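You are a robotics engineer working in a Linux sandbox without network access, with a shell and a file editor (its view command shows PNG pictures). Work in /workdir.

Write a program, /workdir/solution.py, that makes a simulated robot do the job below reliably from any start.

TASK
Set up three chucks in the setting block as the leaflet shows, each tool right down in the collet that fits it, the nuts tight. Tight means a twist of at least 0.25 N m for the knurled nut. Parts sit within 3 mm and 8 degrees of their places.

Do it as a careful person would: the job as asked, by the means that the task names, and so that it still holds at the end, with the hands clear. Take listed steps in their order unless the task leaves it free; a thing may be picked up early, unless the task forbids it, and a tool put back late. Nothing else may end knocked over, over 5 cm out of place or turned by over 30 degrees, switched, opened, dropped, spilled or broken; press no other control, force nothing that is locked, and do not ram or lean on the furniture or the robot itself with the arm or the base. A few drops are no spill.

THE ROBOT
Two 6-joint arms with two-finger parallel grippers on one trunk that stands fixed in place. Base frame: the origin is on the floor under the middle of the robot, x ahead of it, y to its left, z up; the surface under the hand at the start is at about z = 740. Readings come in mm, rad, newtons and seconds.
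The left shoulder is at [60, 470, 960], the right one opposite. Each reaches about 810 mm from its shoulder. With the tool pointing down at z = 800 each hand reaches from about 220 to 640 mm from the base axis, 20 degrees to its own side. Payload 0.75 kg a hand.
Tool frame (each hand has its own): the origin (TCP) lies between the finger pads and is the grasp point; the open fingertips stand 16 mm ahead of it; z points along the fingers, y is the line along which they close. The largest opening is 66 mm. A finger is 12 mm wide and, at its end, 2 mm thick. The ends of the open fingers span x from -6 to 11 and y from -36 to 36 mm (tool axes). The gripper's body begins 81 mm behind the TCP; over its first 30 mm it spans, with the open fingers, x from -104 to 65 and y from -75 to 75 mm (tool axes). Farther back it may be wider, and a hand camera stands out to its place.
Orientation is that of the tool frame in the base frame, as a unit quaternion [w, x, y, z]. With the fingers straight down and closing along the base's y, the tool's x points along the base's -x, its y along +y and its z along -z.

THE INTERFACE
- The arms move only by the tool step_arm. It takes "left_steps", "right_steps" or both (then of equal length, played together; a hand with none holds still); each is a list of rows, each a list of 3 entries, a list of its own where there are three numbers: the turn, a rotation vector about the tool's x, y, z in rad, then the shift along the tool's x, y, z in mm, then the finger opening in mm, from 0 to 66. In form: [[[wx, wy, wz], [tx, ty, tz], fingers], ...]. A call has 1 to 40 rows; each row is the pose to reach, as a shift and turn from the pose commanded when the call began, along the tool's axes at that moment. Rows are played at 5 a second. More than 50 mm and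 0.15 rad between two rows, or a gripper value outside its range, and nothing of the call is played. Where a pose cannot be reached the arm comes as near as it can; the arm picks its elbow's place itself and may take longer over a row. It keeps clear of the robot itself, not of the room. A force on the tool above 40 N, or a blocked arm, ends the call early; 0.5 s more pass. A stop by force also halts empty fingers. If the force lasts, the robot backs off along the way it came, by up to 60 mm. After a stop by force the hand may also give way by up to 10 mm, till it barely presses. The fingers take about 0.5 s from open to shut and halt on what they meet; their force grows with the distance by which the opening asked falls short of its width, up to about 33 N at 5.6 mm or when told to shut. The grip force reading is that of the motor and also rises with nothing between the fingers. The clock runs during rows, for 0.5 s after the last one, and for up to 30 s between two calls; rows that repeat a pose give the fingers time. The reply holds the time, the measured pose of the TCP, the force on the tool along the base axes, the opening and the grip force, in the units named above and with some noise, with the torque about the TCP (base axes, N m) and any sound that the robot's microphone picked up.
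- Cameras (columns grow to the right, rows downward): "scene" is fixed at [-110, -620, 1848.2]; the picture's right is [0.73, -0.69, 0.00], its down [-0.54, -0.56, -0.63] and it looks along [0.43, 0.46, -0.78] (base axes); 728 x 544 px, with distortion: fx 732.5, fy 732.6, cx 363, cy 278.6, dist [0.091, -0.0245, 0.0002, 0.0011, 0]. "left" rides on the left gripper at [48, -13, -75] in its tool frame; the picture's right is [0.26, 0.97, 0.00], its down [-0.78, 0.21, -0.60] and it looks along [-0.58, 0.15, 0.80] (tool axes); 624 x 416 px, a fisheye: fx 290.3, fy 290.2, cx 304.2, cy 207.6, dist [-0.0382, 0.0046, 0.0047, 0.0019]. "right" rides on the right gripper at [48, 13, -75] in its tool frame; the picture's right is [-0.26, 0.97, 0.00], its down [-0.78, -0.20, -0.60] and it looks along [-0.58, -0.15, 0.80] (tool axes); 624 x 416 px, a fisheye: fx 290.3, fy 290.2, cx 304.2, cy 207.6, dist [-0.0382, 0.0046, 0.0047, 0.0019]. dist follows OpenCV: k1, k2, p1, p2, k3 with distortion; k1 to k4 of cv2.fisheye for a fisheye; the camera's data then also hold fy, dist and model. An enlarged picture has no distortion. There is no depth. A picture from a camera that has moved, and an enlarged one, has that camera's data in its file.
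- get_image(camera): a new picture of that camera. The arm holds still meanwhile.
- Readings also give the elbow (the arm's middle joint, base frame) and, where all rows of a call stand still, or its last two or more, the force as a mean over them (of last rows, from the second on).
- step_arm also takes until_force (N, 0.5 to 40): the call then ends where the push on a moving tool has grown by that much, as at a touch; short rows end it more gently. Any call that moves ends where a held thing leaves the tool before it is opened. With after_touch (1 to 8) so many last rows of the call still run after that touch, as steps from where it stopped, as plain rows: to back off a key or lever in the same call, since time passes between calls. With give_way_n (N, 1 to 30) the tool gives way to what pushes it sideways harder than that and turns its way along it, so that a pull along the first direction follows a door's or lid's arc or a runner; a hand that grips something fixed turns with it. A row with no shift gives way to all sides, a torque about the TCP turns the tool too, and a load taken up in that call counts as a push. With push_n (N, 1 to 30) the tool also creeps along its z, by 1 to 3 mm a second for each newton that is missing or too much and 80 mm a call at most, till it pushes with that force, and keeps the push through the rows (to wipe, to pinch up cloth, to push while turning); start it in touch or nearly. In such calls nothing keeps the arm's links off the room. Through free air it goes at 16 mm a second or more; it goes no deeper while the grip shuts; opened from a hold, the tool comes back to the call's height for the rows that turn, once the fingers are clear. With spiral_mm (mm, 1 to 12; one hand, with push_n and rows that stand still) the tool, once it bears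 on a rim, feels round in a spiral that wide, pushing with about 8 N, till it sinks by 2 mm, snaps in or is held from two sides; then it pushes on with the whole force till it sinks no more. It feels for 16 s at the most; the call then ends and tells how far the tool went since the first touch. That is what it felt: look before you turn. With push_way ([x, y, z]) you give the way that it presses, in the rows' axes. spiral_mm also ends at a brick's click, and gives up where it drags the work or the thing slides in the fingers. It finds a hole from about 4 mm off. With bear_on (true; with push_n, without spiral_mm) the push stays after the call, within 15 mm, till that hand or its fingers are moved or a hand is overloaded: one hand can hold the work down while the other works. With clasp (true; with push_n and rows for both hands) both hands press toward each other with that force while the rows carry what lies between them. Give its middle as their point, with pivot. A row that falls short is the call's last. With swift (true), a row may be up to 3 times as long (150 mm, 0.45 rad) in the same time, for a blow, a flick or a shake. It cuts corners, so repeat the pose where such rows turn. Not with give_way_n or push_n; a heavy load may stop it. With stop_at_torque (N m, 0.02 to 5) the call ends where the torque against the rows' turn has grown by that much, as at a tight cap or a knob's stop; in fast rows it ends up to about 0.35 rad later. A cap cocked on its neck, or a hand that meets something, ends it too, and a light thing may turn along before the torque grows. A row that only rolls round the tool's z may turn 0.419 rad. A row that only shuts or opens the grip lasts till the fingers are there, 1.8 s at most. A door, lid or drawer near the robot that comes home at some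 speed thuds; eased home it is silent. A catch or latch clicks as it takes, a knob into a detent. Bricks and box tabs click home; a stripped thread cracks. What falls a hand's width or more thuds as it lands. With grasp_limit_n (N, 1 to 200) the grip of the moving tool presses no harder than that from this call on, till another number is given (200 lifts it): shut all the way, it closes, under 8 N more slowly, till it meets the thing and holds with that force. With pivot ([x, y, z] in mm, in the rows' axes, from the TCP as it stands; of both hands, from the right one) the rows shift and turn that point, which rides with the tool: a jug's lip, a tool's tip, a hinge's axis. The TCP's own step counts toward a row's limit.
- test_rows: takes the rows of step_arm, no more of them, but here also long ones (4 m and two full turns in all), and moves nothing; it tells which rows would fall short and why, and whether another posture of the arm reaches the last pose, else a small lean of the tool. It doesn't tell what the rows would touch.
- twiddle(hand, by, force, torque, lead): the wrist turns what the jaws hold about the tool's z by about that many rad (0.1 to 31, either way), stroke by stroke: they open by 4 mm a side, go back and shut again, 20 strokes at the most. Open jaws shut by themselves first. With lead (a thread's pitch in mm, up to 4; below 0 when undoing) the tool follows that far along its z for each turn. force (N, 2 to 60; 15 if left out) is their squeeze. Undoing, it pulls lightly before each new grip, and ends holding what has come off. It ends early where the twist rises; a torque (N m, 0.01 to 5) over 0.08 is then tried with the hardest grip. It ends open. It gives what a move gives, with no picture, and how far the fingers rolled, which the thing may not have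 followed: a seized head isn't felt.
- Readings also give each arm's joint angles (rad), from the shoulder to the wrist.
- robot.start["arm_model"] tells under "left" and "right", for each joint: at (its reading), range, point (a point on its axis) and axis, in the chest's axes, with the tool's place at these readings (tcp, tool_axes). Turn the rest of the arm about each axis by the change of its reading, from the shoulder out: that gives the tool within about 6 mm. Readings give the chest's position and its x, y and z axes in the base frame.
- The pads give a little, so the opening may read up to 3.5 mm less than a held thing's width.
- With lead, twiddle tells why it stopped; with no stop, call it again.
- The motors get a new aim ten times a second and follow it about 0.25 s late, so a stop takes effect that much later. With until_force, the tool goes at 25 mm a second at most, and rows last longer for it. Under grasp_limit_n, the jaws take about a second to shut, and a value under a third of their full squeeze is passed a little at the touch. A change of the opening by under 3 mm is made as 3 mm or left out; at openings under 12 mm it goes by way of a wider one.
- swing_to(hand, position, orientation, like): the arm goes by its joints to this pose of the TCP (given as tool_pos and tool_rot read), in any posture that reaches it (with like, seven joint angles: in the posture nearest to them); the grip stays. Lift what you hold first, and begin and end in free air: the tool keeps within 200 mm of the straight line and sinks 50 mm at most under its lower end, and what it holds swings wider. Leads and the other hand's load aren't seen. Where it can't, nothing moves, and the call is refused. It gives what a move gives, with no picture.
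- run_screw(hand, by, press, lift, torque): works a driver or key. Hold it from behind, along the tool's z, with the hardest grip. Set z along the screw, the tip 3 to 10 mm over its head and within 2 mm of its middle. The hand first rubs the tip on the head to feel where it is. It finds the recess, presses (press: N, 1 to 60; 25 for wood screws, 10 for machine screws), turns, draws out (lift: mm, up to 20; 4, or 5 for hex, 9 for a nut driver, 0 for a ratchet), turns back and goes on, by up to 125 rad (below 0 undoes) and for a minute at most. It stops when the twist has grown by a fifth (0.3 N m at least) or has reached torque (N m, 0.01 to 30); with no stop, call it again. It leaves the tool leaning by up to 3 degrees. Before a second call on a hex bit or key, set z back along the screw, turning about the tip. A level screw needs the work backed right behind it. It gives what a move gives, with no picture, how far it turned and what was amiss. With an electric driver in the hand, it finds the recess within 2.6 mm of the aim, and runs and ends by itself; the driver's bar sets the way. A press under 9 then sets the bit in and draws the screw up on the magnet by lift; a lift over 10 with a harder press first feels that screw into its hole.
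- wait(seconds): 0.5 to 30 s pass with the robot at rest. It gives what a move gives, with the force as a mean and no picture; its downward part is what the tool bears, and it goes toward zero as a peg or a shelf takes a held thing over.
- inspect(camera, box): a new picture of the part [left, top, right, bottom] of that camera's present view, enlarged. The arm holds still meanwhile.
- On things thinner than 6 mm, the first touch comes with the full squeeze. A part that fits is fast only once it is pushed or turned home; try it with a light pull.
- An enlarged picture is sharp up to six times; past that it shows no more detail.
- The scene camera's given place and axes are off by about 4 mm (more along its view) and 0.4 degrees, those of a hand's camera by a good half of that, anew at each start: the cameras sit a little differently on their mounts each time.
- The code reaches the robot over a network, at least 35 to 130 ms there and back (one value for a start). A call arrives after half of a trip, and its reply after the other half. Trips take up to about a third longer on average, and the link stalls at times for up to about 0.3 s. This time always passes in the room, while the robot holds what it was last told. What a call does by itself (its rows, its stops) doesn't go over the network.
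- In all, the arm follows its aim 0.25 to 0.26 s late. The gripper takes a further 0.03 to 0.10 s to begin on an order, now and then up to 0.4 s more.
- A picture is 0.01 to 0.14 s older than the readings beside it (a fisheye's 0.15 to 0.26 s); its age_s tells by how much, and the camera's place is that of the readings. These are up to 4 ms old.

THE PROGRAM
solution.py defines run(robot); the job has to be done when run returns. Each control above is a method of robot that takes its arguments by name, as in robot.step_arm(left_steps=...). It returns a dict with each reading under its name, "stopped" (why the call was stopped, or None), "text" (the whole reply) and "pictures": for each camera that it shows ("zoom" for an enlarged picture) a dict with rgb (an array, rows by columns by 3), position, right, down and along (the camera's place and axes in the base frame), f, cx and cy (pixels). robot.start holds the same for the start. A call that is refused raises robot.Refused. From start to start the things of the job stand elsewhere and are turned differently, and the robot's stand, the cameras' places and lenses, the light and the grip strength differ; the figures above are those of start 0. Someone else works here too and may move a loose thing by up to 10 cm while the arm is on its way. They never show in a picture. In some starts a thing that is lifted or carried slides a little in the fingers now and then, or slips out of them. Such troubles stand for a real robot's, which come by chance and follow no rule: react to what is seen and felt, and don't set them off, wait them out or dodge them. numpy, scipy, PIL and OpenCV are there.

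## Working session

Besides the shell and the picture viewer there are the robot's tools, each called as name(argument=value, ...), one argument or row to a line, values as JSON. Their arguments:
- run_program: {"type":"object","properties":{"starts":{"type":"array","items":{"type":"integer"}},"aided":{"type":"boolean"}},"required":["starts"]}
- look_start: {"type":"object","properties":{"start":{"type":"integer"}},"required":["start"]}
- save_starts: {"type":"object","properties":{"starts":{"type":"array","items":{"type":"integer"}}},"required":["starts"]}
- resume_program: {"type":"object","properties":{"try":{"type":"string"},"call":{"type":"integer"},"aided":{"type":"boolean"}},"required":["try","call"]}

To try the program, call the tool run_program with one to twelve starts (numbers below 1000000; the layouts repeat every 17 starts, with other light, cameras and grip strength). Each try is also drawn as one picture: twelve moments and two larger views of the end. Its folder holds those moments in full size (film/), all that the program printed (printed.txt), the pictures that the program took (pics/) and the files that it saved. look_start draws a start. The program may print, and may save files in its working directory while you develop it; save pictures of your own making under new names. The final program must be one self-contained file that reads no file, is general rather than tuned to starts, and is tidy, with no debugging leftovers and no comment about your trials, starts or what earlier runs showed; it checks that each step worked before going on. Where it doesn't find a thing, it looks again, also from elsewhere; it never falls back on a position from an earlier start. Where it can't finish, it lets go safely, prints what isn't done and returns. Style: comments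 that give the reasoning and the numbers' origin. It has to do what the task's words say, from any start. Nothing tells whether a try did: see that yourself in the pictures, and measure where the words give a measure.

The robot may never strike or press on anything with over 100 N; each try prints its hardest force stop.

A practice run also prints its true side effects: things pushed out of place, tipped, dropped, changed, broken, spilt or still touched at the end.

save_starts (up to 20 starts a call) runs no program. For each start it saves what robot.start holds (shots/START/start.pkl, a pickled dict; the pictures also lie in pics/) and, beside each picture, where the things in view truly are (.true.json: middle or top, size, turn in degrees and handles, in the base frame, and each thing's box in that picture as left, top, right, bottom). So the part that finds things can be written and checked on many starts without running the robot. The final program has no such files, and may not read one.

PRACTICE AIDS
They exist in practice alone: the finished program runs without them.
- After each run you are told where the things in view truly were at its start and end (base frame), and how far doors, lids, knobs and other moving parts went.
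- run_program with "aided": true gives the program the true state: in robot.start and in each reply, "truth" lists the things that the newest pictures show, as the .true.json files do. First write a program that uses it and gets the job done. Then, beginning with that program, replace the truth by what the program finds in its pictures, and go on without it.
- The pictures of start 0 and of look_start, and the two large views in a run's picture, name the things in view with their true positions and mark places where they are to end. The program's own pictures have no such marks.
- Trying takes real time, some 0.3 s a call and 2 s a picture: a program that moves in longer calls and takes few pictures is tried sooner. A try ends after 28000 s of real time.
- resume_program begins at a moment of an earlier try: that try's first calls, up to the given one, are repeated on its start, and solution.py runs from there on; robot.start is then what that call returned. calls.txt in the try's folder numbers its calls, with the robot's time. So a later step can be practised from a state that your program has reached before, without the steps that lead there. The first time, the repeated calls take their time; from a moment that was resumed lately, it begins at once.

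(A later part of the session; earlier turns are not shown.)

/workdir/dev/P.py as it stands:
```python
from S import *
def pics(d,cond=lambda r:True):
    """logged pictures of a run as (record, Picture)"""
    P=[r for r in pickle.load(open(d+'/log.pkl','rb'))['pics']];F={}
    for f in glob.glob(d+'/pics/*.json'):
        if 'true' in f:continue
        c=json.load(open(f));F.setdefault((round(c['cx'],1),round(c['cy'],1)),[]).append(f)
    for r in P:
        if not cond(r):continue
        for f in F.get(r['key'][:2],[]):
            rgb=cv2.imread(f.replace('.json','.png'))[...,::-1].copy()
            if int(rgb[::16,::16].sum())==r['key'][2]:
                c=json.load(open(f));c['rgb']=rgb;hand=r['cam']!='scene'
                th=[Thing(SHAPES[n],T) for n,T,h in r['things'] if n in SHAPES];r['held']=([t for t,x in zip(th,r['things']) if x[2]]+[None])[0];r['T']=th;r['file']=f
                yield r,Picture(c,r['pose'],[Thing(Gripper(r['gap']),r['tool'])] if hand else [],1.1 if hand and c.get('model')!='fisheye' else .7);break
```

```bash
cd /workdir; cat src/i_work.py src/j_screw.py
```

```text
# How a part goes into its place.
#   height: of its foot above the socket's floor, once it is there
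#   short:  it is let go this far above that; below 0 it is aimed deeper, to be sure that it bears
#   depth:  how far above that aim it meets the rim
#   safe:   within this of the aim it is so far in that it can't topple
#   push:   the most that it is pushed with (N); from about 11 N on it would slide in the fingers
#   slack:  how far above its height it may be measured afterwards
Seat = namedtuple("Seat", "height short depth safe push slack")
# A collet's last 6 mm are left to its weight: the fingers would meet the body's rim.
SEATS = [Seat(0, 0, 31, 22, 6, 2.5), Seat(40, 6, 20, 13, 6, 3.5), Seat(40, 0, 40, 24, 6, 2.2),
         Seat(61.5, -4, 10.5, 7, 4, 2.2)]
ON_BENCH, IN_TOOL_BLOCK = Seat(0, -5, 14, 17, 2, 0), Seat(0, -2, 30, 20, 5, 0)


class Handling(Workplace):
    """Picks parts up, carries them and puts them into their places."""

    DETOUR = 8.0          # the cost of setting a part down for another grasp
    TRIAL_TURNS = (0, 0, 2.5, 0, -2.5, 5, -5, 0, 0)

    def goal_costs(self, arm, part, hold, goal, rise):
        """The cost of each grasp at the goal, where round parts may be turned at will and a body by half turns."""
        cost = 1.5 * self.bench.awkwardness(arm.side, goal @ hold.grasps, hold.opening, rise, [part])
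        if part.yaw_known:
            return np.minimum(cost, np.roll(cost, len(hold.HEADINGS) // 2, 1))
        return cost.min(1, keepdims=True)

    def best_grasp(self, part, hold, goal, rise):
        """The arm and the grasp that suit both the part's place and its goal."""
        found, tools = [], part.pose @ hold.grasps
        for arm in self.arms:
            cost = self.bench.awkwardness(arm.side, tools, hold.opening, hold.rise)
            # A grasp that doesn't suit the goal still serves to set the part down elsewhere.
            cost += np.minimum(self.goal_costs(arm, part, hold, goal, rise), self.DETOUR)
            for miss in self.misses:
                # After a miss, come from another side: the camera then has another view.
                alike = (tools[..., :3, :3] * miss[:3, :3]).sum((-1, -2)) > 2.8
                cost += 3 * (alike & (length(tools[..., :3, 3] - miss[:3, 3]) < 30))
            found.append((cost.min(), arm, hold.grasps.reshape(-1, 4, 4)[cost.argmin()]))
        cost, arm, grasp = min(found, key=lambda f: f[0])
        say("grasp", part.shape.name, part.middle, arm.side, "cost %.1f tilt %.0f" % (cost, np.arccos(-grasp[2, 2]) / DEG))
        if not np.isfinite(cost):
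            part.lost = True
            self.cramped.append(part.middle)
            raise Trouble("no hand can take the " + part.shape.name)
        return arm, grasp

    def hover(self, part, hold, goal, rise):
        """Bring an open hand over the part and see just where it is; returns the arm and the tool's pose to grip at."""
        for _ in range(3):
            arm, grasp = self.best_grasp(part, hold, goal, rise)
            planned, known = part.pose, part.yaw_known
            self.park(but=arm)
            self.bench.travel(arm, backward(arm.side, shifted(planned @ grasp, hold.rise * UP)), hold.opening)
            picture = self.locate(arm, part, 12)
            if picture is None:
                part.lost = True
                self.misses.append(planned @ grasp)
                raise Trouble("the %s is not where it was" % part.shape.name)
            if part.shape in COLLETS and part.upright:
                self.check_bore(picture, part)
            # A body's flats show only from near by, and they may call for another grasp.
            if part.yaw_known == known and length(difference(part.pose, planned)[3:]) < 0.2:
                return arm, part.pose @ grasp
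        raise Trouble("the %s's flats are not clear" % part.shape.name)

    def check_bore(self, picture, collet):
        bore = bore_of(picture, collet)
        say("bore", bore, collet.shape.bore, unit(picture.eye - collet.middle)[2])
        others = [t for shape in COLLETS for t in self.spares(shape) if t is not collet]
        for other in others:
            if abs(bore - other.shape.bore) < 0.5:
                collet.shape, other.shape = other.shape, collet.shape
                raise Trouble("this is the " + collet.shape.name)

    def pick(self, part, goal, rise):
        """Take a part with a grasp that suits its goal, and lift it; returns the arm."""
        hold = (HOLDS if part.upright else LYING_HOLDS)[part.shape]
        arm, tool = self.hover(part, hold, goal, rise)
        # It counts as a miss until the part is up.
        self.misses.append(tool)
        if length((tool - arm.pose)[:2, 3]) > 4:
            arm.glide(arm.line(shifted(tool, hold.rise * UP)), speed=60)
        arm.glide(arm.line(tool), speed=60)
        before = part.middle
        self.locate(arm, part, 3)
        tool = shifted(tool, part.middle - before)
        if length((tool - arm.pose)[:3, 3]) > 2.5:
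            arm.reach(tool, 2.5)
        arm.grip(0)
        say("gap", arm.gap, arm.squeeze)
        if not -4.5 < arm.gap - hold.width < 2:
            part.lost = True
            raise Trouble("the fingers did not close on the " + part.shape.name)
        part.in_hand, arm.held = inverse(arm.pose) @ part.pose, part
        self.look_in_hand(arm, fresh=True)
        part.home = part.pose
        arm.rise(rise - 20 if self.on_block(part) else hold.rise)
        if self.look_in_hand(arm) is None or hold.slide(part) > 10:
            raise Trouble("the %s has slid in the fingers" % part.shape.name)
        self.misses.pop()
        return arm

    def best_turn(self, arm, goal, rise):
        """The cost of the goal for the held part, and the goal turned about its axis as suits the hand."""
        part = arm.held
        goals = goal @ frame(spin(2, np.array([0, np.pi]) if part.shape is BODY else Hold.HEADINGS))
        cost = self.bench.awkwardness(arm.side, arm.holding_at(goals), HOLDS[part.shape].opening, rise)
        return cost.min(), goals[cost.argmin()]

    def free_spots(self, radius, arms):
        """A few bare spots on the bench, apart from each other, that suit the arms."""
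        spots = np.c_[grid(320, 20, np.eye(2)) + (400, 0), np.full(1024, TABLE)]
        # The bench reaches at least as far forward as anything has stood on it.
        front = min(thing.middle[0] for thing in self.first_things)
        spots = spots[(spots[:, 0] > max(270, front + 15)) & (spots[:, 0] < 500)]
        disc = grid(radius, 9)[length(grid(radius, 9)) < radius + 3]
        spots = spots[self.bench.clearance(frame(p=spots + 10 * UP), disc) > 5]
        # Both hands are most at ease some 480 mm from their shoulders.
        order = sum((length((spots - SHOULDER[arm.side])[:, :2]) - 480) ** 2 for arm in arms)
        found = []
        while len(found) < 6 and np.isfinite(order).any():
            found.append(spots[order.argmin()])
            order[length(spots - found[-1]) < 55] = np.inf
        return found

    def relay(self, arm, goal, rise):
        """Set the held part on a free spot from which a better grasp leads to the goal."""
        part, bench, hold = arm.held, self.bench, HOLDS[arm.held.shape]
        there = {a: self.goal_costs(a, part, hold, goal, rise) for a in self.arms}
        taker, found = min(self.arms, key=lambda a: there[a].min()), []
        for spot in self.free_spots(max(45, part.shape.height / 2 + 10), (arm, taker)):
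            poses = frame(spin(2, Hold.HEADINGS), spot)
            if part.shape not in TOOLS:
                here = {a: bench.awkwardness(a.side, poses[0] @ hold.grasps, hold.opening, hold.rise) for a in self.arms}
                cost = bench.awkwardness(arm.side, arm.holding_at(poses), hold.opening, hold.rise) + [
                    min((np.roll(here[a], -k, 1) + there[a]).min() for a in self.arms) for k in range(len(poses))]
                found.append((cost.min(), poses[cost.argmin()]))
            if lean_of(part.home) > 30 * DEG:
                # If this grasp can't stand it up, lay it down, the pads upright, with its foot away from the taker.
                roll = np.arctan2(part.in_hand[1, 0], part.in_hand[1, 1])
                poses = np.concatenate([poses @ part.shape.lying @ frame(spin(2, roll + a)) for a in (0, np.pi)])
                cost = (bench.awkwardness(arm.side, arm.holding_at(poses), hold.opening, hold.rise)
                        + 20 + 5 * poses[:, :2, 2] @ unit((spot - SHOULDER[taker.side])[:2]))
                found.append((cost.min(), poses[cost.argmin()]))
        cost, pose = min(found, key=lambda f: f[0], default=(np.inf, None))
        if not np.isfinite(cost):
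            raise Trouble("no free spot to regrip the " + part.shape.name)
        say("relay", cost, pose[:3, 3], yaw_of(pose) / DEG, lean_of(pose) / DEG)
        self.set_down(arm, pose, ON_BENCH)

    def set_down(self, arm, pose, seat):
        part = arm.held
        self.insert(arm, pose, seat, [])
        part.pose = shifted(pose, (part.pose - pose)[:3, 3] * [1, 1, 0])

    def clear_height(self, goal, seat, onto):
        """How far above its aim a part's foot is clear of all that it goes into or over."""
        tops = [t.pose[2, 3] + t.shape.height - goal[2, 3] for t in onto]
        return max([seat.depth] + tops)

    def insert(self, arm, pose, seat, onto):
        """Put the held part at a pose and let go. onto: the things there, to aim by."""
        part, goal = arm.held, shifted(pose, seat.short * UP)
        clear, aim, blocked = self.clear_height(goal, seat, onto), goal, 0
        miss = difference(arm.held_pose, goal)
        if length(miss[:2]) > 8 or length(miss[3:]) > 0.2:
            self.bench.travel(arm, backward(arm.side, arm.holding_at(shifted(goal, (clear + 30) * UP))))
            self.look_in_hand(arm)
        # A nut stops for a look above the tool, and again above the thread.
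        heights = ([clear + 9] if clear > seat.depth + 10 else []) + [seat.depth + 9] * 8
        for tries, height in enumerate(heights):
            if tries or onto or arm.held_pose[2, 3] - goal[2, 3] > height:
                arm.glide(arm.line(arm.holding_at(shifted(aim, height * UP))), speed=30 if height < clear else 50)
            if onto:
                # If it has bounced off the rim three times, the flats may have been misread.
                part.yaw_known &= tries != 3
                picture = self.look_in_hand(arm, apply(goal, round_edges(24, seat.depth, 4)[:, 0]))
                if picture is None:
                    raise Trouble("the %s is not seen in the fingers" % part.shape.name)
                aim = self.align(picture, onto, goal[:3, 3]) @ goal
                # The flats have under 2 degrees of play, so after a miss they are tried to either side.
                aim = aim @ frame(spin(2, (part.shape is BODY) * self.TRIAL_TURNS[tries] * DEG))
            if height > seat.depth + 10:
                continue
            left = self.lower(arm, aim, seat)
            if left < seat.safe:
                self.let_go(arm)
                return
            blocked += left > seat.depth + 12
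            if blocked == 2:
                break
            if onto and 2 < abs(seat.depth - left) < 12:
                # It stands on the rim, which tells what the picture could not: how far off it is.
                sight = arm.held_pose[:3, 3] - arm.eye.aimed().eye
                part.in_hand = inverse(arm.pose) @ shifted(arm.held_pose, sight * (seat.depth - left) / sight[2])
        raise Trouble("the %s does not go in" % part.shape.name)

    def lower(self, arm, goal, seat):
        """Lower the held part in short steps, pushing harder where it is held up; returns how far it stays above."""
        push, lowest, stalls = 0.0, np.inf, 0
        while True:
            left = arm.held_pose[2, 3] - goal[2, 3]
            say("  lower", difference(arm.held_pose, goal) * [1, 1, 1, 57, 57, 57], push, arm.reply[arm.side + "_wrist_force"])
            if left < lowest - 1:
                push, lowest, stalls = min(max(push - 2, 0), 2), left, 0
            else:
                # Above the rim it is most likely the joints' friction; 0.5 N aims about 1 mm deeper.
                push, stalls = push + (1.5 if left < seat.depth + 3 else 0.5), stalls + 1
            if left < 0.7 or push > seat.push or stalls > 7:
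                return left
            step = arm.holding_at(shifted(goal, (left - 3) * UP))
            arm.follow([backward(arm.side, step)], free=False, push=push)
            if length((arm.pose - step)[:2, 3]) > 15:
                raise Trouble("the %s arm does not follow" % arm.side)
            if seat.depth + 3 < arm.held_pose[2, 3] - goal[2, 3] < left - 1.5:
                arm.learn_lag()

    def let_go(self, arm):
        """Ease off first: a hand that opens under load lurches down."""
        part = arm.held
        arm.relax()
        part.pose, part.in_hand, arm.held = arm.held_pose, None, None
        arm.grip(HOLDS[part.shape].opening)
        arm.rise(HOLDS[part.shape].rise)

    def put_in(self, part, pose, seat, onto):
        """Fetch a part and put it at a pose on the block; returns the arm, which waits above it."""
        goal = shifted(pose, seat.short * UP)
        rise = self.clear_height(goal, seat, onto) + 30
        for regrips in range(4):
            upright = part.upright
            arm = self.pick(part, goal, rise)
            cost, turned = self.best_turn(arm, goal, rise)
            say("turn cost", cost)
            # A tool can't be stood on the bench; any other part that lay is stood up first.
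            if cost < (15 if part.shape in TOOLS else 0 if not upright else 10 if regrips else 4):
                self.insert(arm, shifted(turned, -seat.short * UP), seat, onto)
                return arm
            self.relay(arm, goal, rise)
        raise Trouble("no grasp brings the %s to the block" % part.shape.name)

    def withdraw(self):
        """After trouble: put back what is held, and take the hands up out of the work."""
        for arm in self.arms:
            for _ in range(4):
                try:
                    self.back_out(arm)
                    break
                except Trouble as trouble:
                    print(trouble)

    def back_out(self, arm):
        part = arm.held
        if not part and arm.opening == 0 and arm.gap > 2.5:
            arm.grip(arm.gap + 10)
        if not (part and length((arm.held_pose - part.home)[:2, 3]) < 8):
            arm.leave()
        if part:
            raised = lean_of(part.home) < 30 * DEG and part.shape in TOOLS
            self.set_down(arm, part.home, IN_TOOL_BLOCK if raised else ON_BENCH)


class Job(Handling):
    """Builds up the chucks, checks each part and tightens the nuts."""

    SETBACKS = 25             # it gives up after so many
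    PITCH = 1.5
    TIGHT_HEIGHT = 57.3       # of a nut's foot above the socket's floor, about three turns down the thread
    STROKE_OPENING = 59.0
    TWIST = 0.3               # N m: over the 0.25 asked for, under the 0.35 or more at which the pads slip

    def __init__(self, robot):
        super().__init__(robot)
        self.tight = [False] * 3

    def seat(self, k, level):
        return shifted(self.socket(k), SEATS[level].height * UP)

    def fit_next(self, k):
        """Fit the next part of chuck k, and see that it is home."""
        stack = self.stacks[k]
        part, pose, seat = self.find(CHUCKS[k][len(stack)]), self.seat(k, len(stack)), SEATS[len(stack)]
        arm = self.put_in(part, pose, seat, [self.block] + stack)
        if not self.is_home(arm, part, pose, seat.slack):
            raise Trouble("the %s is not home" % part.shape.name)
        stack.append(part)

    def take_stock(self, k):
        """After trouble at chuck k: a part that slipped may have fallen into place, or the last one come out."""
        stack = self.stacks[k]
        level = len(stack)
        for part in [t for t in self.bench.things if t.lost and t.shape in CHUCKS[k][level:level + 1]]:
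            if length((part.pose - self.socket(k))[:2, 3]) < 25:
                if self.is_home(None, part, self.seat(k, level), SEATS[level].slack):
                    stack.append(part)
        # Under a part that is stuck half way, the last one is hidden and can't have come out.
        if len(stack) == level > 1 and not any(self.on_block(t) for shape in CHUCKS[k] for t in self.spares(shape)):
            if not self.is_home(None, stack[-1], self.seat(k, level - 1), SEATS[level - 1].slack + 1):
                print("T%d: the %s has come out" % (k + 1, stack.pop().shape.name))

    def is_home(self, arm, part, pose, slack):
        """Whether a part is seen at its seat, or within slack above it: by the hand that waits
        above it, or else in the clearest of up to three more views."""
        seat = standing(*pose[:3, 3], yaw_of(part.pose))
        other = min(self.arms, key=lambda a: length(pose[:3, 3] - SHOULDER[a.side]))
        views = (other for _ in self.views(other, Thing(part.shape, seat).middle, 3, (150, 190, 230)))
        best, part.lost = None, True
        for arm in chain([arm] if arm else [], views):
            fit = self.look_on_block(arm, part, seat)
            if fit.share > 0.5 and not (best and best.share > fit.share):
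                best, miss = fit, difference(fit.poses[0], seat)
                if -6.5 < miss[2] < slack and length(miss[:2]) < 3 and lean_of(fit.poses[0]) < 3 * DEG:
                    # A nut is gripped again, so its height matters.
                    part.pose, part.lost = shifted(seat, miss[2] * (part.shape is NUT) * UP), False
                    return True
        part.pose, part.lost = best.poses[0] if best else seat, not best
        return False

    def best_sweep(self, nut):
        """The arm, the tilt, the first heading and the length of the longest stroke, up to a quarter turn."""
        hold, found = HOLDS[NUT], []
        for arm in self.arms:
            costs = self.bench.awkwardness(arm.side, standing(*nut.pose[:3, 3]) @ hold.grasps, self.STROKE_OPENING, 0)
            for tilt, cost in zip(hold.tilts, costs):
                for k, first in enumerate(hold.HEADINGS):
                    run = np.roll(cost, -k - 1)[::-1][:19]
                    steps = np.argmax(np.r_[run, np.inf] > 4.5) - 1
                    if steps > 1 and self.can_rise(arm, standing(*nut.pose[:3, 3]) @ hold.grasp(first, tilt)):
                        found.append((steps - run[:steps + 1].mean(), arm, tilt, first, steps * 5 * DEG))
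        if not found:
            raise Trouble("no hand can turn the nut")
        return max(found, key=lambda f: f[0])[1:]

    @staticmethod
    def can_rise(arm, tool):
        return joint_room(backward(arm.side, shifted(tool, np.array([[20], [40]]) * UP))).min() > 0

    def screw(self, nut):
        """Turn a nut, stroke by stroke, until two strokes in a row are stopped by its twist.

        The block is too far off for a hand straight above it, which twiddle needs. So the
        tilted hand swings round the nut's axis instead. Returns the arm, which waits above.
        """
        hold = HOLDS[NUT]
        arm, tilt, first, span = self.best_sweep(nut)
        say("sweep", arm.side, tilt / DEG, first / DEG, span / DEG)

        def at(headings, rise=0.0):
            return shifted(standing(*nut.pose[:3, 3]) @ hold.grasp(headings, tilt), rise * UP)

        self.park(but=arm)
        self.bench.travel(arm, backward(arm.side, at(first, hold.rise)), self.STROKE_OPENING)
        self.locate(arm, nut, 4)
        arm.glide(arm.line(at(first, hold.rise - 15)), speed=50)
        arm.glide(arm.line(at(first)), speed=50)
        self.locate(arm, nut, 2)
        turned, stops, twists = 0.0, 0, []
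        while stops < 2 and turned < 9 * np.pi:
            if length((at(first) - arm.pose)[:3, 3]) > 3:
                arm.reach(at(first), 3)
            arm.grip(0)
            if abs(arm.gap - hold.width) > 4:
                raise Trouble("the fingers did not close on the nut")
            # Near the seat the strokes are short: fingers that slip for long work their way off the nut.
            stroke = min(span, 25 * DEG) if stops or turned > 6.3 * np.pi else span
            path = at(np.linspace(first, first - stroke, 20), np.linspace(0, -1, 20)[:, None])
            start = arm.pose
            stopped = arm.glide(backward(arm.side, path), speed=100, free=False, stop_at_torque=self.TWIST)
            made = -difference(arm.pose, start)[5]
            say("stroke %.0f" % (made / DEG), stopped, difference(arm.pose, at(first - made))[:3], arm.squeeze, arm.reply[arm.side + "_ft_torque"])
            # Where the pads slip before the stop comes, the twist that they leave tells it instead.
            twists.append(arm.reply[arm.side + "_ft_torque"][2])
            slipping = len(twists) > 5 and twists[-1] - np.percentile(twists, 30) > self.TWIST - 0.02
            stops = (stops + 1 if made < 30 * DEG else 1) if stopped or slipping else 0
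            turned += made
            nut.pose = shifted(nut.pose, -min(made, max(6.2 * np.pi - turned + made, 0)) / (2 * np.pi) * self.PITCH * UP)
            arm.grip(self.STROKE_OPENING)
            if not arm.aim_known:
                arm.swing(arm.joints)
            arm.glide(backward(arm.side, at(np.linspace(first - made, first, 20))), speed=150)
        say("turns", turned / 2 / np.pi)
        arm.rise(hold.rise)
        if stops < 2:
            raise Trouble("the nut does not come tight")
        return arm

    def tighten(self, k):
        nut, seat = self.stacks[k][-1], shifted(self.socket(k), self.TIGHT_HEIGHT * UP)
        # A nut that binds on its way would stand higher.
        self.tight[k] = self.is_home(self.screw(nut), nut, seat, 1.8)
        if not self.tight[k]:
            raise Trouble("the nut is not seen right down")

    def work(self):
        """The leaflet's steps: all bodies, all collets, all tools, then each nut."""
        self.prepare()
        setbacks, unsure = 0, None
        while not all(self.tight):
            try:
                if unsure is not None:
                    self.take_stock(unsure)
                    unsure = None
                k = min(range(3), key=lambda k: (self.tight[k], min(len(self.stacks[k]), 3)))
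                if len(self.stacks[k]) < 4:
                    self.fit_next(k)
                else:
                    self.tighten(k)
            except Trouble as trouble:
                print("T%d: %s" % (k + 1, trouble))
                if any(length((arm.pose - self.socket(k))[:2, 3]) < 120 for arm in self.arms):
                    unsure = k
                self.withdraw()
                setbacks += 1
                if setbacks == self.SETBACKS:
                    raise Hopeless("too much has gone wrong") from None

    def undone(self):
        return ["T%d: %s" % (k + 1, ", ".join([s.name for s in CHUCKS[k][len(self.stacks[k]):]] + ["tightening"]))
                for k in range(3) if not self.tight[k]]


def run(robot):
    job = Job(robot)
    try:
        job.work()
    except Exception as reason:       # whatever it is, the hands have to let go and clear the work
        say(traceback.format_exc())
        print("Giving up:", reason)
        job.withdraw()
    try:
        job.park()
    except Trouble as trouble:
        print(trouble)
    print("Not done - " + "; ".join(job.undone()) if job.undone() else "All three chucks are set up and tight.")
```

```bash
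cd /workdir; cat dev/hooks.py dev/x31.py dev/tfall.py dev/ev.sh
```

```text
# ---- dev hooks
import pickle, time, io, base64, zlib, traceback
np.set_printoptions(precision=2,suppress=True,linewidth=200)
_OUT=[None];_T0=time.time()
class Counted:
    def __init__(s,r,n=0):s._r=r;s.n=n;s.start=r.start;s.Refused=r.Refused;s.clock=0;s.truth=r.start.get('truth')
    def __getattr__(s,k):
        f=getattr(s._r,k)
        def g(**kw):
            s.n+=1;x=f(**kw);s.clock=x.get('clock',s.clock);s.truth=x.get('truth',s.truth);return x
        return g
R=[None]
def say(*a):
    if _OUT[0] is None:_OUT[0]=open('out.txt','w')
    print('[%d %.0f]'%(R[0].n,R[0].clock) if R[0] else '',*a,file=_OUT[0],flush=True)
def _consts():
    d={s.name:s for s in [BODY,NUT,BLOCK,TOOL_BLOCK,CHUCK_BLOCK]+COLLETS+TOOLS};return d
class _P(pickle.Pickler):
    def persistent_id(s,o):
        if isinstance(o,Counted):return 'robot'
        if isinstance(o,(Lathe,Slab)) and _consts().get(o.name) is o:return o.name
        if isinstance(o,np.ndarray) and o.size>100000:return 'big'
        if isinstance(o,type) and globals().get(o.__name__) is o and o.__module__==Arm.__module__:return 'cls:'+o.__name__
        return None
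    def reducer_override(s,o):
        if type(o).__module__==Arm.__module__ and not isinstance(o,type) and hasattr(o,'__dict__') and not callable(o):
            return object.__new__,(type(o),),o.__dict__
        return NotImplemented
class _U(pickle.Unpickler):
    def persistent_load(s,k):
        return R[0] if k=='robot' else None if k=='big' else globals()[k[4:]] if k.startswith('cls:') else _consts()[k]
def checkpoint(job,name):
    b=io.BytesIO();_P(b).dump((R[0].n if R[0] else 0,job));open('cp_%s.pkl'%name,'wb').write(b.getvalue());say('checkpoint',name)
def restore(data):
    n,job=_U(io.BytesIO(data)).load()
    if R[0]:R[0].n=n
    return job
def sketch(pic,fits,name,s=1):
    im=cv2.resize((255*(pic.rgb/255.)**.8).astype(np.uint8),None,fx=s,fy=s,interpolation=cv2.INTER_CUBIC)
    for f in fits:
        if not f.seen:continue
        E=apply(f.move@inverse(f.last_move),f.edges[0])
        for u,g in zip(pic.project(E),f.found):
            if np.abs(u).max()<3000:cv2.polylines(im,[(((u[1:4]+.5)*s-.5)*16).astype(np.int32)],False,(0,255,0) if g else (255,0,0),1,cv2.LINE_AA,4)
    cv2.imwrite('s%03d_%s.jpg'%(R[0].n if R[0] else 0,name),im[...,::-1])
_imp=Fit.improve
def _improve(s,*a):
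    s.last_move=s.move;return _imp(s,*a)
Fit.improve=_improve
LOG=[];PICS=[]
_play=Arm.play
def _play2(s,aims,opening=None,**o):
    r0=s.read.copy()
    try:return _play(s,aims,opening,**o)
    finally:_log(s,r0,aims)
def _log(s,r0,aims):
    x=s.reply['stopped']
    if x or s.reply.get('sound'):say('!!',x,s.reply.get('sound'))
    LOG.append(dict(n=R[0].n,t=R[0].clock,side=s.side,aim=s.aim.copy(),read=s.read.copy(),r0=r0,dir=s.direction.copy(),F=np.array(s.reply[s.side+'_wrist_force']),T=np.array(s.reply[s.side+'_ft_torque']),sq=s.squeeze,gap=s.gap,w=s.held.shape.weight if s.held else 0,stop=x,err=s.error.copy(),rows=len(aims),lag=s.expected_lag(s.read,s.direction),tag=TAG[0]))
TAG=['']
Arm.play=_play2
_dev=Camera.develop
def _dev2(s,data):
    p=_dev(s,data)
    if R[0]:
        J=JOB[0];th=[(t.shape.name,t.pose if t.in_hand is None else [a for a in J.arms if a.held is t][0].pose@t.in_hand,t.in_hand is not None) for t in J.bench.things] if J and hasattr(J,'bench') else []
        PICS.append(dict(n=R[0].n,cam=s.name,pose=p.pose.copy(),tool=s.arm.pose if s.arm else None,gap=s.arm.gap if s.arm else 0,things=th,key=(round(data['cx'],1),round(data['cy'],1),int(data['rgb'][::16,::16].sum())),tag=TAG[0]))
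    return p
Camera.develop=_dev2
JOB=[None]
_print=print
def print(*a,**k):
    _print(*a,**k)
    if not k and R[0]:say('PRINT',*a)
_init=Job.__init__
def _init2(s,r):_init(s,r);JOB[0]=s
Job.__init__=_init2
_run=run
def tr(*names):
    T=R[0].truth
    if not T:return
    T=T['things'] if isinstance(T,dict) else T
    return [(t['name'][:9],t['centre'],t['yaw'],t.get('tilt')) for t in T if any(n in t['name'] for n in names)]
def run(robot):
    R[0]=robot=Counted(robot)
    try:
        if 'main' in globals():
            JOB[0]=job=restore(CP) if CP else Job(robot);main(job)
        else:_run(robot)
    except Exception:say(traceback.format_exc())
    finally:pickle.dump(dict(log=LOG,pics=PICS),open('log.pkl','wb'));say('real',time.time()-_T0)
# drop test: lets go of some parts at random moments of their carriage; no tightening
_rng=[None];_plan={};_play3=Arm.play
def _drop(s,aims,opening=None,**o):
    if _rng[0] is None:
        _rng[0]=g=np.random.default_rng(int(s.robot.start['pictures']['scene']['position'][0]*10)%9973)
        for kind in ('body','collet','tool','nut'):_plan[kind]=[int(g.integers(1,7)),2]
    p=s.held
    if p and len(aims)>=4 and s.opening==0:
        kind='tool' if p.shape in TOOLS else p.shape.name.split()[-1];c=_plan[kind];c[0]-=1
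        if c[0]==0:
            c[1]-=1;c[0]=int(_rng[0].integers(5,10))*c[1]
            k=int(_rng[0].integers(2,len(aims)));_play3(s,aims[:k],opening,**o);say('DROP',p.shape.name,s.held_pose[:3,3])
            s.held=None;_play3(s,[aims[k]],s.gap+6);_play3(s,[aims[k]],0);s.held=p;s.check_reply()
    return _play3(s,aims,opening,**o)
Arm.play=_drop
def _t(s,k):s.tight[k]=True
Job.tighten=_t
from P import *
def directions(shape):
    step = 5 / np.hypot(shape.radius, shape.height / 2)
    return np.concatenate([spin(2, np.linspace(0, 2 * np.pi, 1 + int(2 * np.pi * np.sin(lean) / step), False)) @ spin(1, lean) for lean in np.linspace(0, np.pi, 1+2*int(np.pi / step/2+.5))])
def outline_mask(picture,things,mask):
    for thing in things:
        outline = cv2.convexHull(np.int32(picture.project(thing.points).clip(-9999,9999)))
        cv2.fillConvexPoly(mask, outline, 0);cv2.polylines(mask, [outline], True, 0, 9)
    return mask
def fallen(pictures,shape,spot,things,half=40,blur=1.3,step=2.5):
    marks=np.arange(-half-55,half+56,step);levels=np.arange(0,90,2.0)
    P=np.stack(np.meshgrid(marks+spot[0],marks+spot[1],levels+TABLE-3,indexing='ij'),-1)
    floor=((Bench(things).distance(P.reshape(-1,3)).reshape(P.shape[:3])<-2.5)*levels).max(-1)+TABLE
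    grains=[]
    for p in pictures:
        p=copy(p);p.mask=outline_mask(p,[t for t in things if isinstance(t.shape,Lathe)],np.ones(p.rgb.shape[:2],np.uint8));grains.append(Grain(p,blur*p.scale(spot)))
    flat=grid(half,step);found=[]
    for R in directions(shape):
        points=(shape.points-shape.height/2*UP)@R.T
        cell=np.rint((flat[:,None,:2]+points[:,:2]-marks[0])/step).astype(int)
        z=(floor[cell[...,0],cell[...,1]]-points[:,2]).max(1)
        shifts=flat+(z-spot[2])[:,None]*UP
        thing=Thing(shape,frame(R,spot-R[:,2]*shape.height/2))
        s=sum(g.evidence(thing,shifts)/np.sqrt(g.picture.scale(spot)) for g in grains)
        found.append((s.max(),shifted(thing.pose,shifts[s.argmax()])))
    found.sort(key=lambda f:-f[0]);return found
CASES=[('038_start46',(235,237),BODY,(505,9,765)),('038_start46',(250,252),BODY,(507,-11,765)),('038_start48',(332,334),COLLETS[1],(453,39,765)),('038_start48',(469,471),COLLETS[1],(451,39,765)),
 ('038_start46',(131,134),BODY,(441,-37,765)),('038_start46',(137,139),BODY,(449,21,765)),('038_start48',(353,355),COLLETS[1],(445,-167,765)),('038_start48',(342,344),COLLETS[1],(371,25,765)),('038_start47',(287,289),COLLETS[1],(515,111,765)),('038_start46',(246,248),BODY,(483,-93,765)),('039_start53',(420,422),TOOLS[1],(503,-61,765))]
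if __name__=='__main__':
    ims=[]
    for d,ns,shape,spot in CASES:
        RP=list(pics('/workdir/runs/'+d,lambda r:r['n'] in ns and r['cam']!='scene'));ps=[p for r,p in RP];things=RP[0][0]['T'];t0=time.time()
        F=fallen(ps,shape,np.array(spot,float),things);t1=time.time()
        fits=[Fit(ps,[Thing(shape,p)],doubts(2,2,2,.05,.05,.05),(3,2,1.5,1,.6,.5),things) for _,p in F[:25]]
        k=max(range(25),key=lambda k:fits[k].merit);f=fits[k]
        print(d,ns,len(F),'rank',k,np.round([F[0][0],F[k][0],F[24][0]],2),f.thing.middle,round(lean_of(f.poses[0])/DEG),f.good,f.seen,'%.2f'%f.share,'%.0f %.0f s'%(t1-t0,time.time()-t1),flush=True)
        for p in ps:ims.append(cv2.resize(draw(p,p.edges_of([f.thing],things)),(400,400)))
    ims+=[ims[0]*0]*(-len(ims)%4);cv2.imwrite('/tmp/m.png',np.vstack([np.hstack(ims[i:i+4]) for i in range(0,len(ims),4)])[...,::-1])
#!/bin/bash
# events of a try
grep "DROP\|PRINT\|close\|survey\|patch\|GONE\|relay\|Error\|real\|!! [^s]\|!! .*force on\|search.*(" $1/out.txt | sed 's/array//g; s/np.float64//g; s/np.True_/U/g; s/np.False_/L/g; s/(the readings.*//' | cut -c1-${2:-130}
```

View /tmp/m.png

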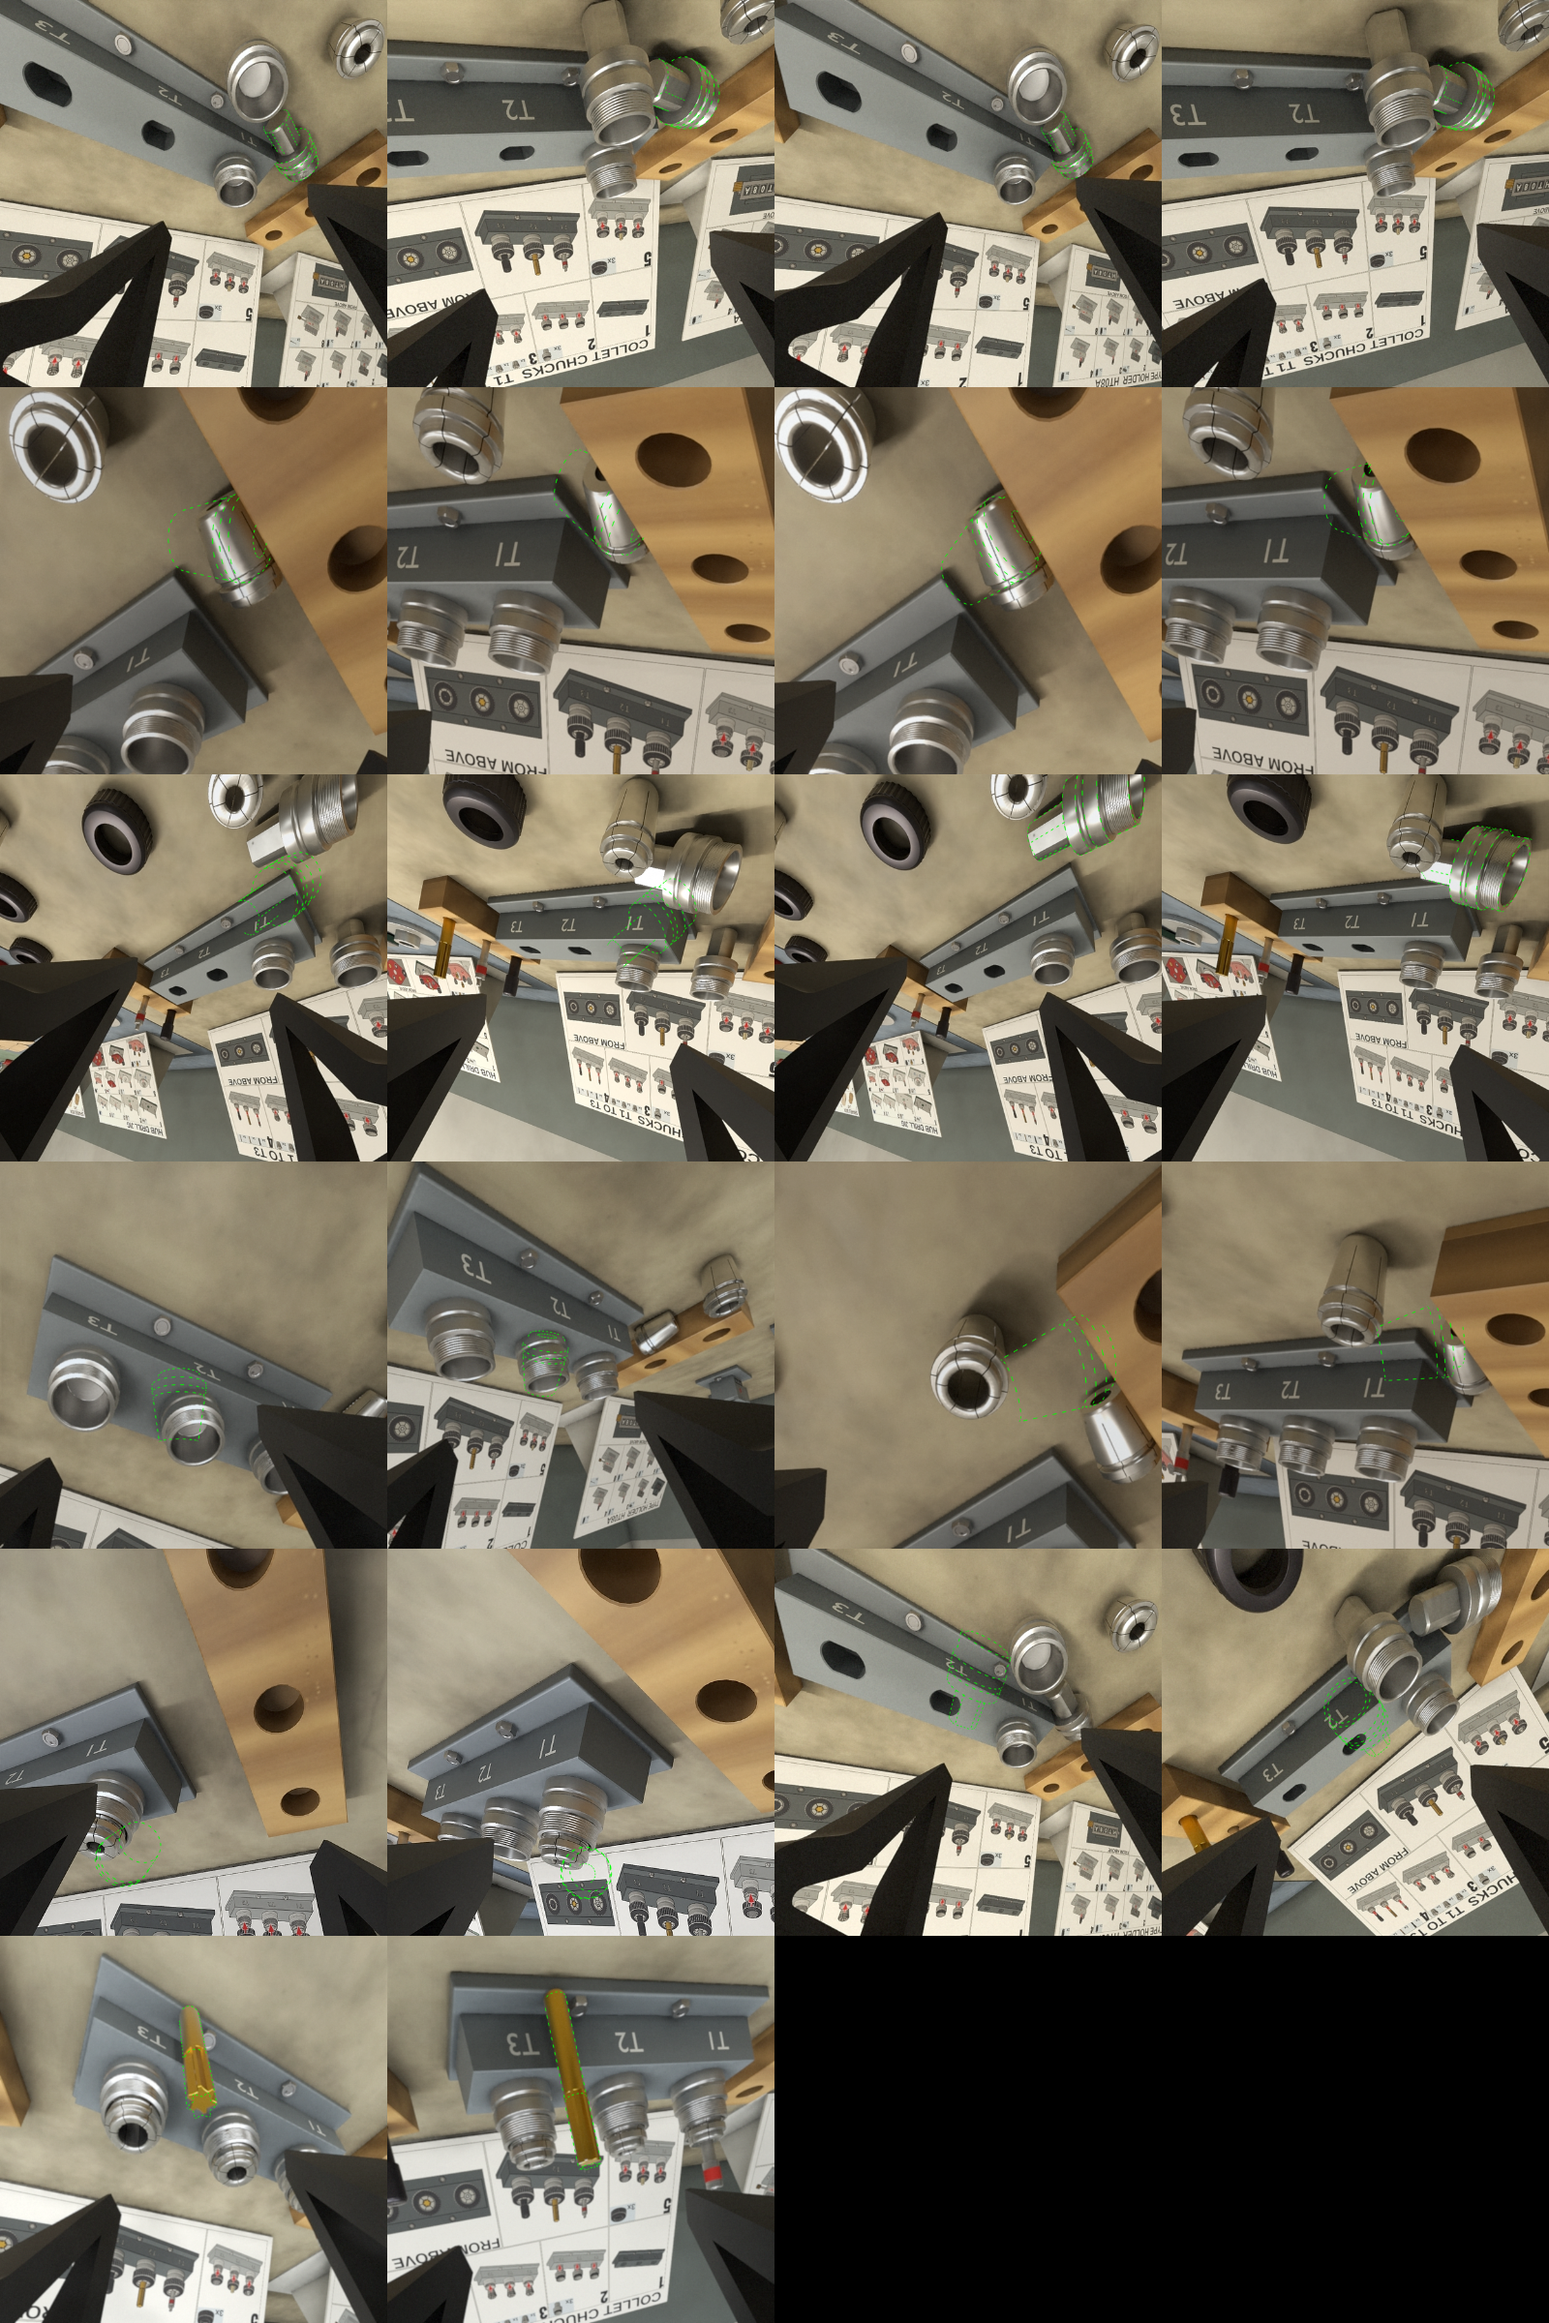

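```bash
cd /workdir; ls runs | tail -60 | tr '\n' ' '; echo; for d in runs/03[0-9]_start*; do if ! grep -q DROP $d/out.txt 2>/dev/null; then grep -H "PRINT" $d/out.txt | grep -i "slip\|slid\|not seen in" | sed 's/out.txt//' | cut -c1-140; fi; done
```

```text
015_start19 016_start19 017_start19 018_start19 019_start19 020_start17 020_start21 021_start21 022_start21 023_start21 024_start19 024_start21 025_start21 025_start24 026_start21 027_start21 028_start21 029_start21 029_start29 029_start30 030_start21 030_start31 030_start32 030_start33 031_start21 031_start31 031_start32 031_start33 032_start34 032_start35 032_start36 032_start40 033_start35 034_start34 034_start35 034_start41 034_start42 035_start0 035_start23 035_start41 035_start7 036_start0 036_start23 036_start7 037_start43 037_start44 037_start45 037_start46 038_start45 038_start46 038_start47 038_start48 039_start49 039_start50 039_start51 039_start52 039_start53 039_start54 039_start55 039_start56 
runs/031_start21/:[373 549] PRINT T2: the reamer has slid in the fingers
runs/031_start31/:[173 298] PRINT T3: the chuck body slipped out of the fingers
runs/032_start36/:[65 166] PRINT T1: the chuck body slipped out of the fingers
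runs/039_start50/:[105 211] PRINT T2: the chuck body has slid in the fingers
runs/039_start50/:[345 492] PRINT T1: the edge finder has slid in the fingers
runs/039_start50/:[795 1316] PRINT T3: the knurled nut slipped out of the fingers
runs/039_start54/:[267 402] PRINT T1: the edge finder has slid in the fingers
runs/039_start54/:[746 1237] PRINT T3: the knurled nut is not seen in the fingers
runs/039_start56/:[398 524] PRINT T1: the edge finder has slid in the fingers
runs/039_start56/:[737 1136] PRINT T3: the knurled nut slipped out of the fingers
```

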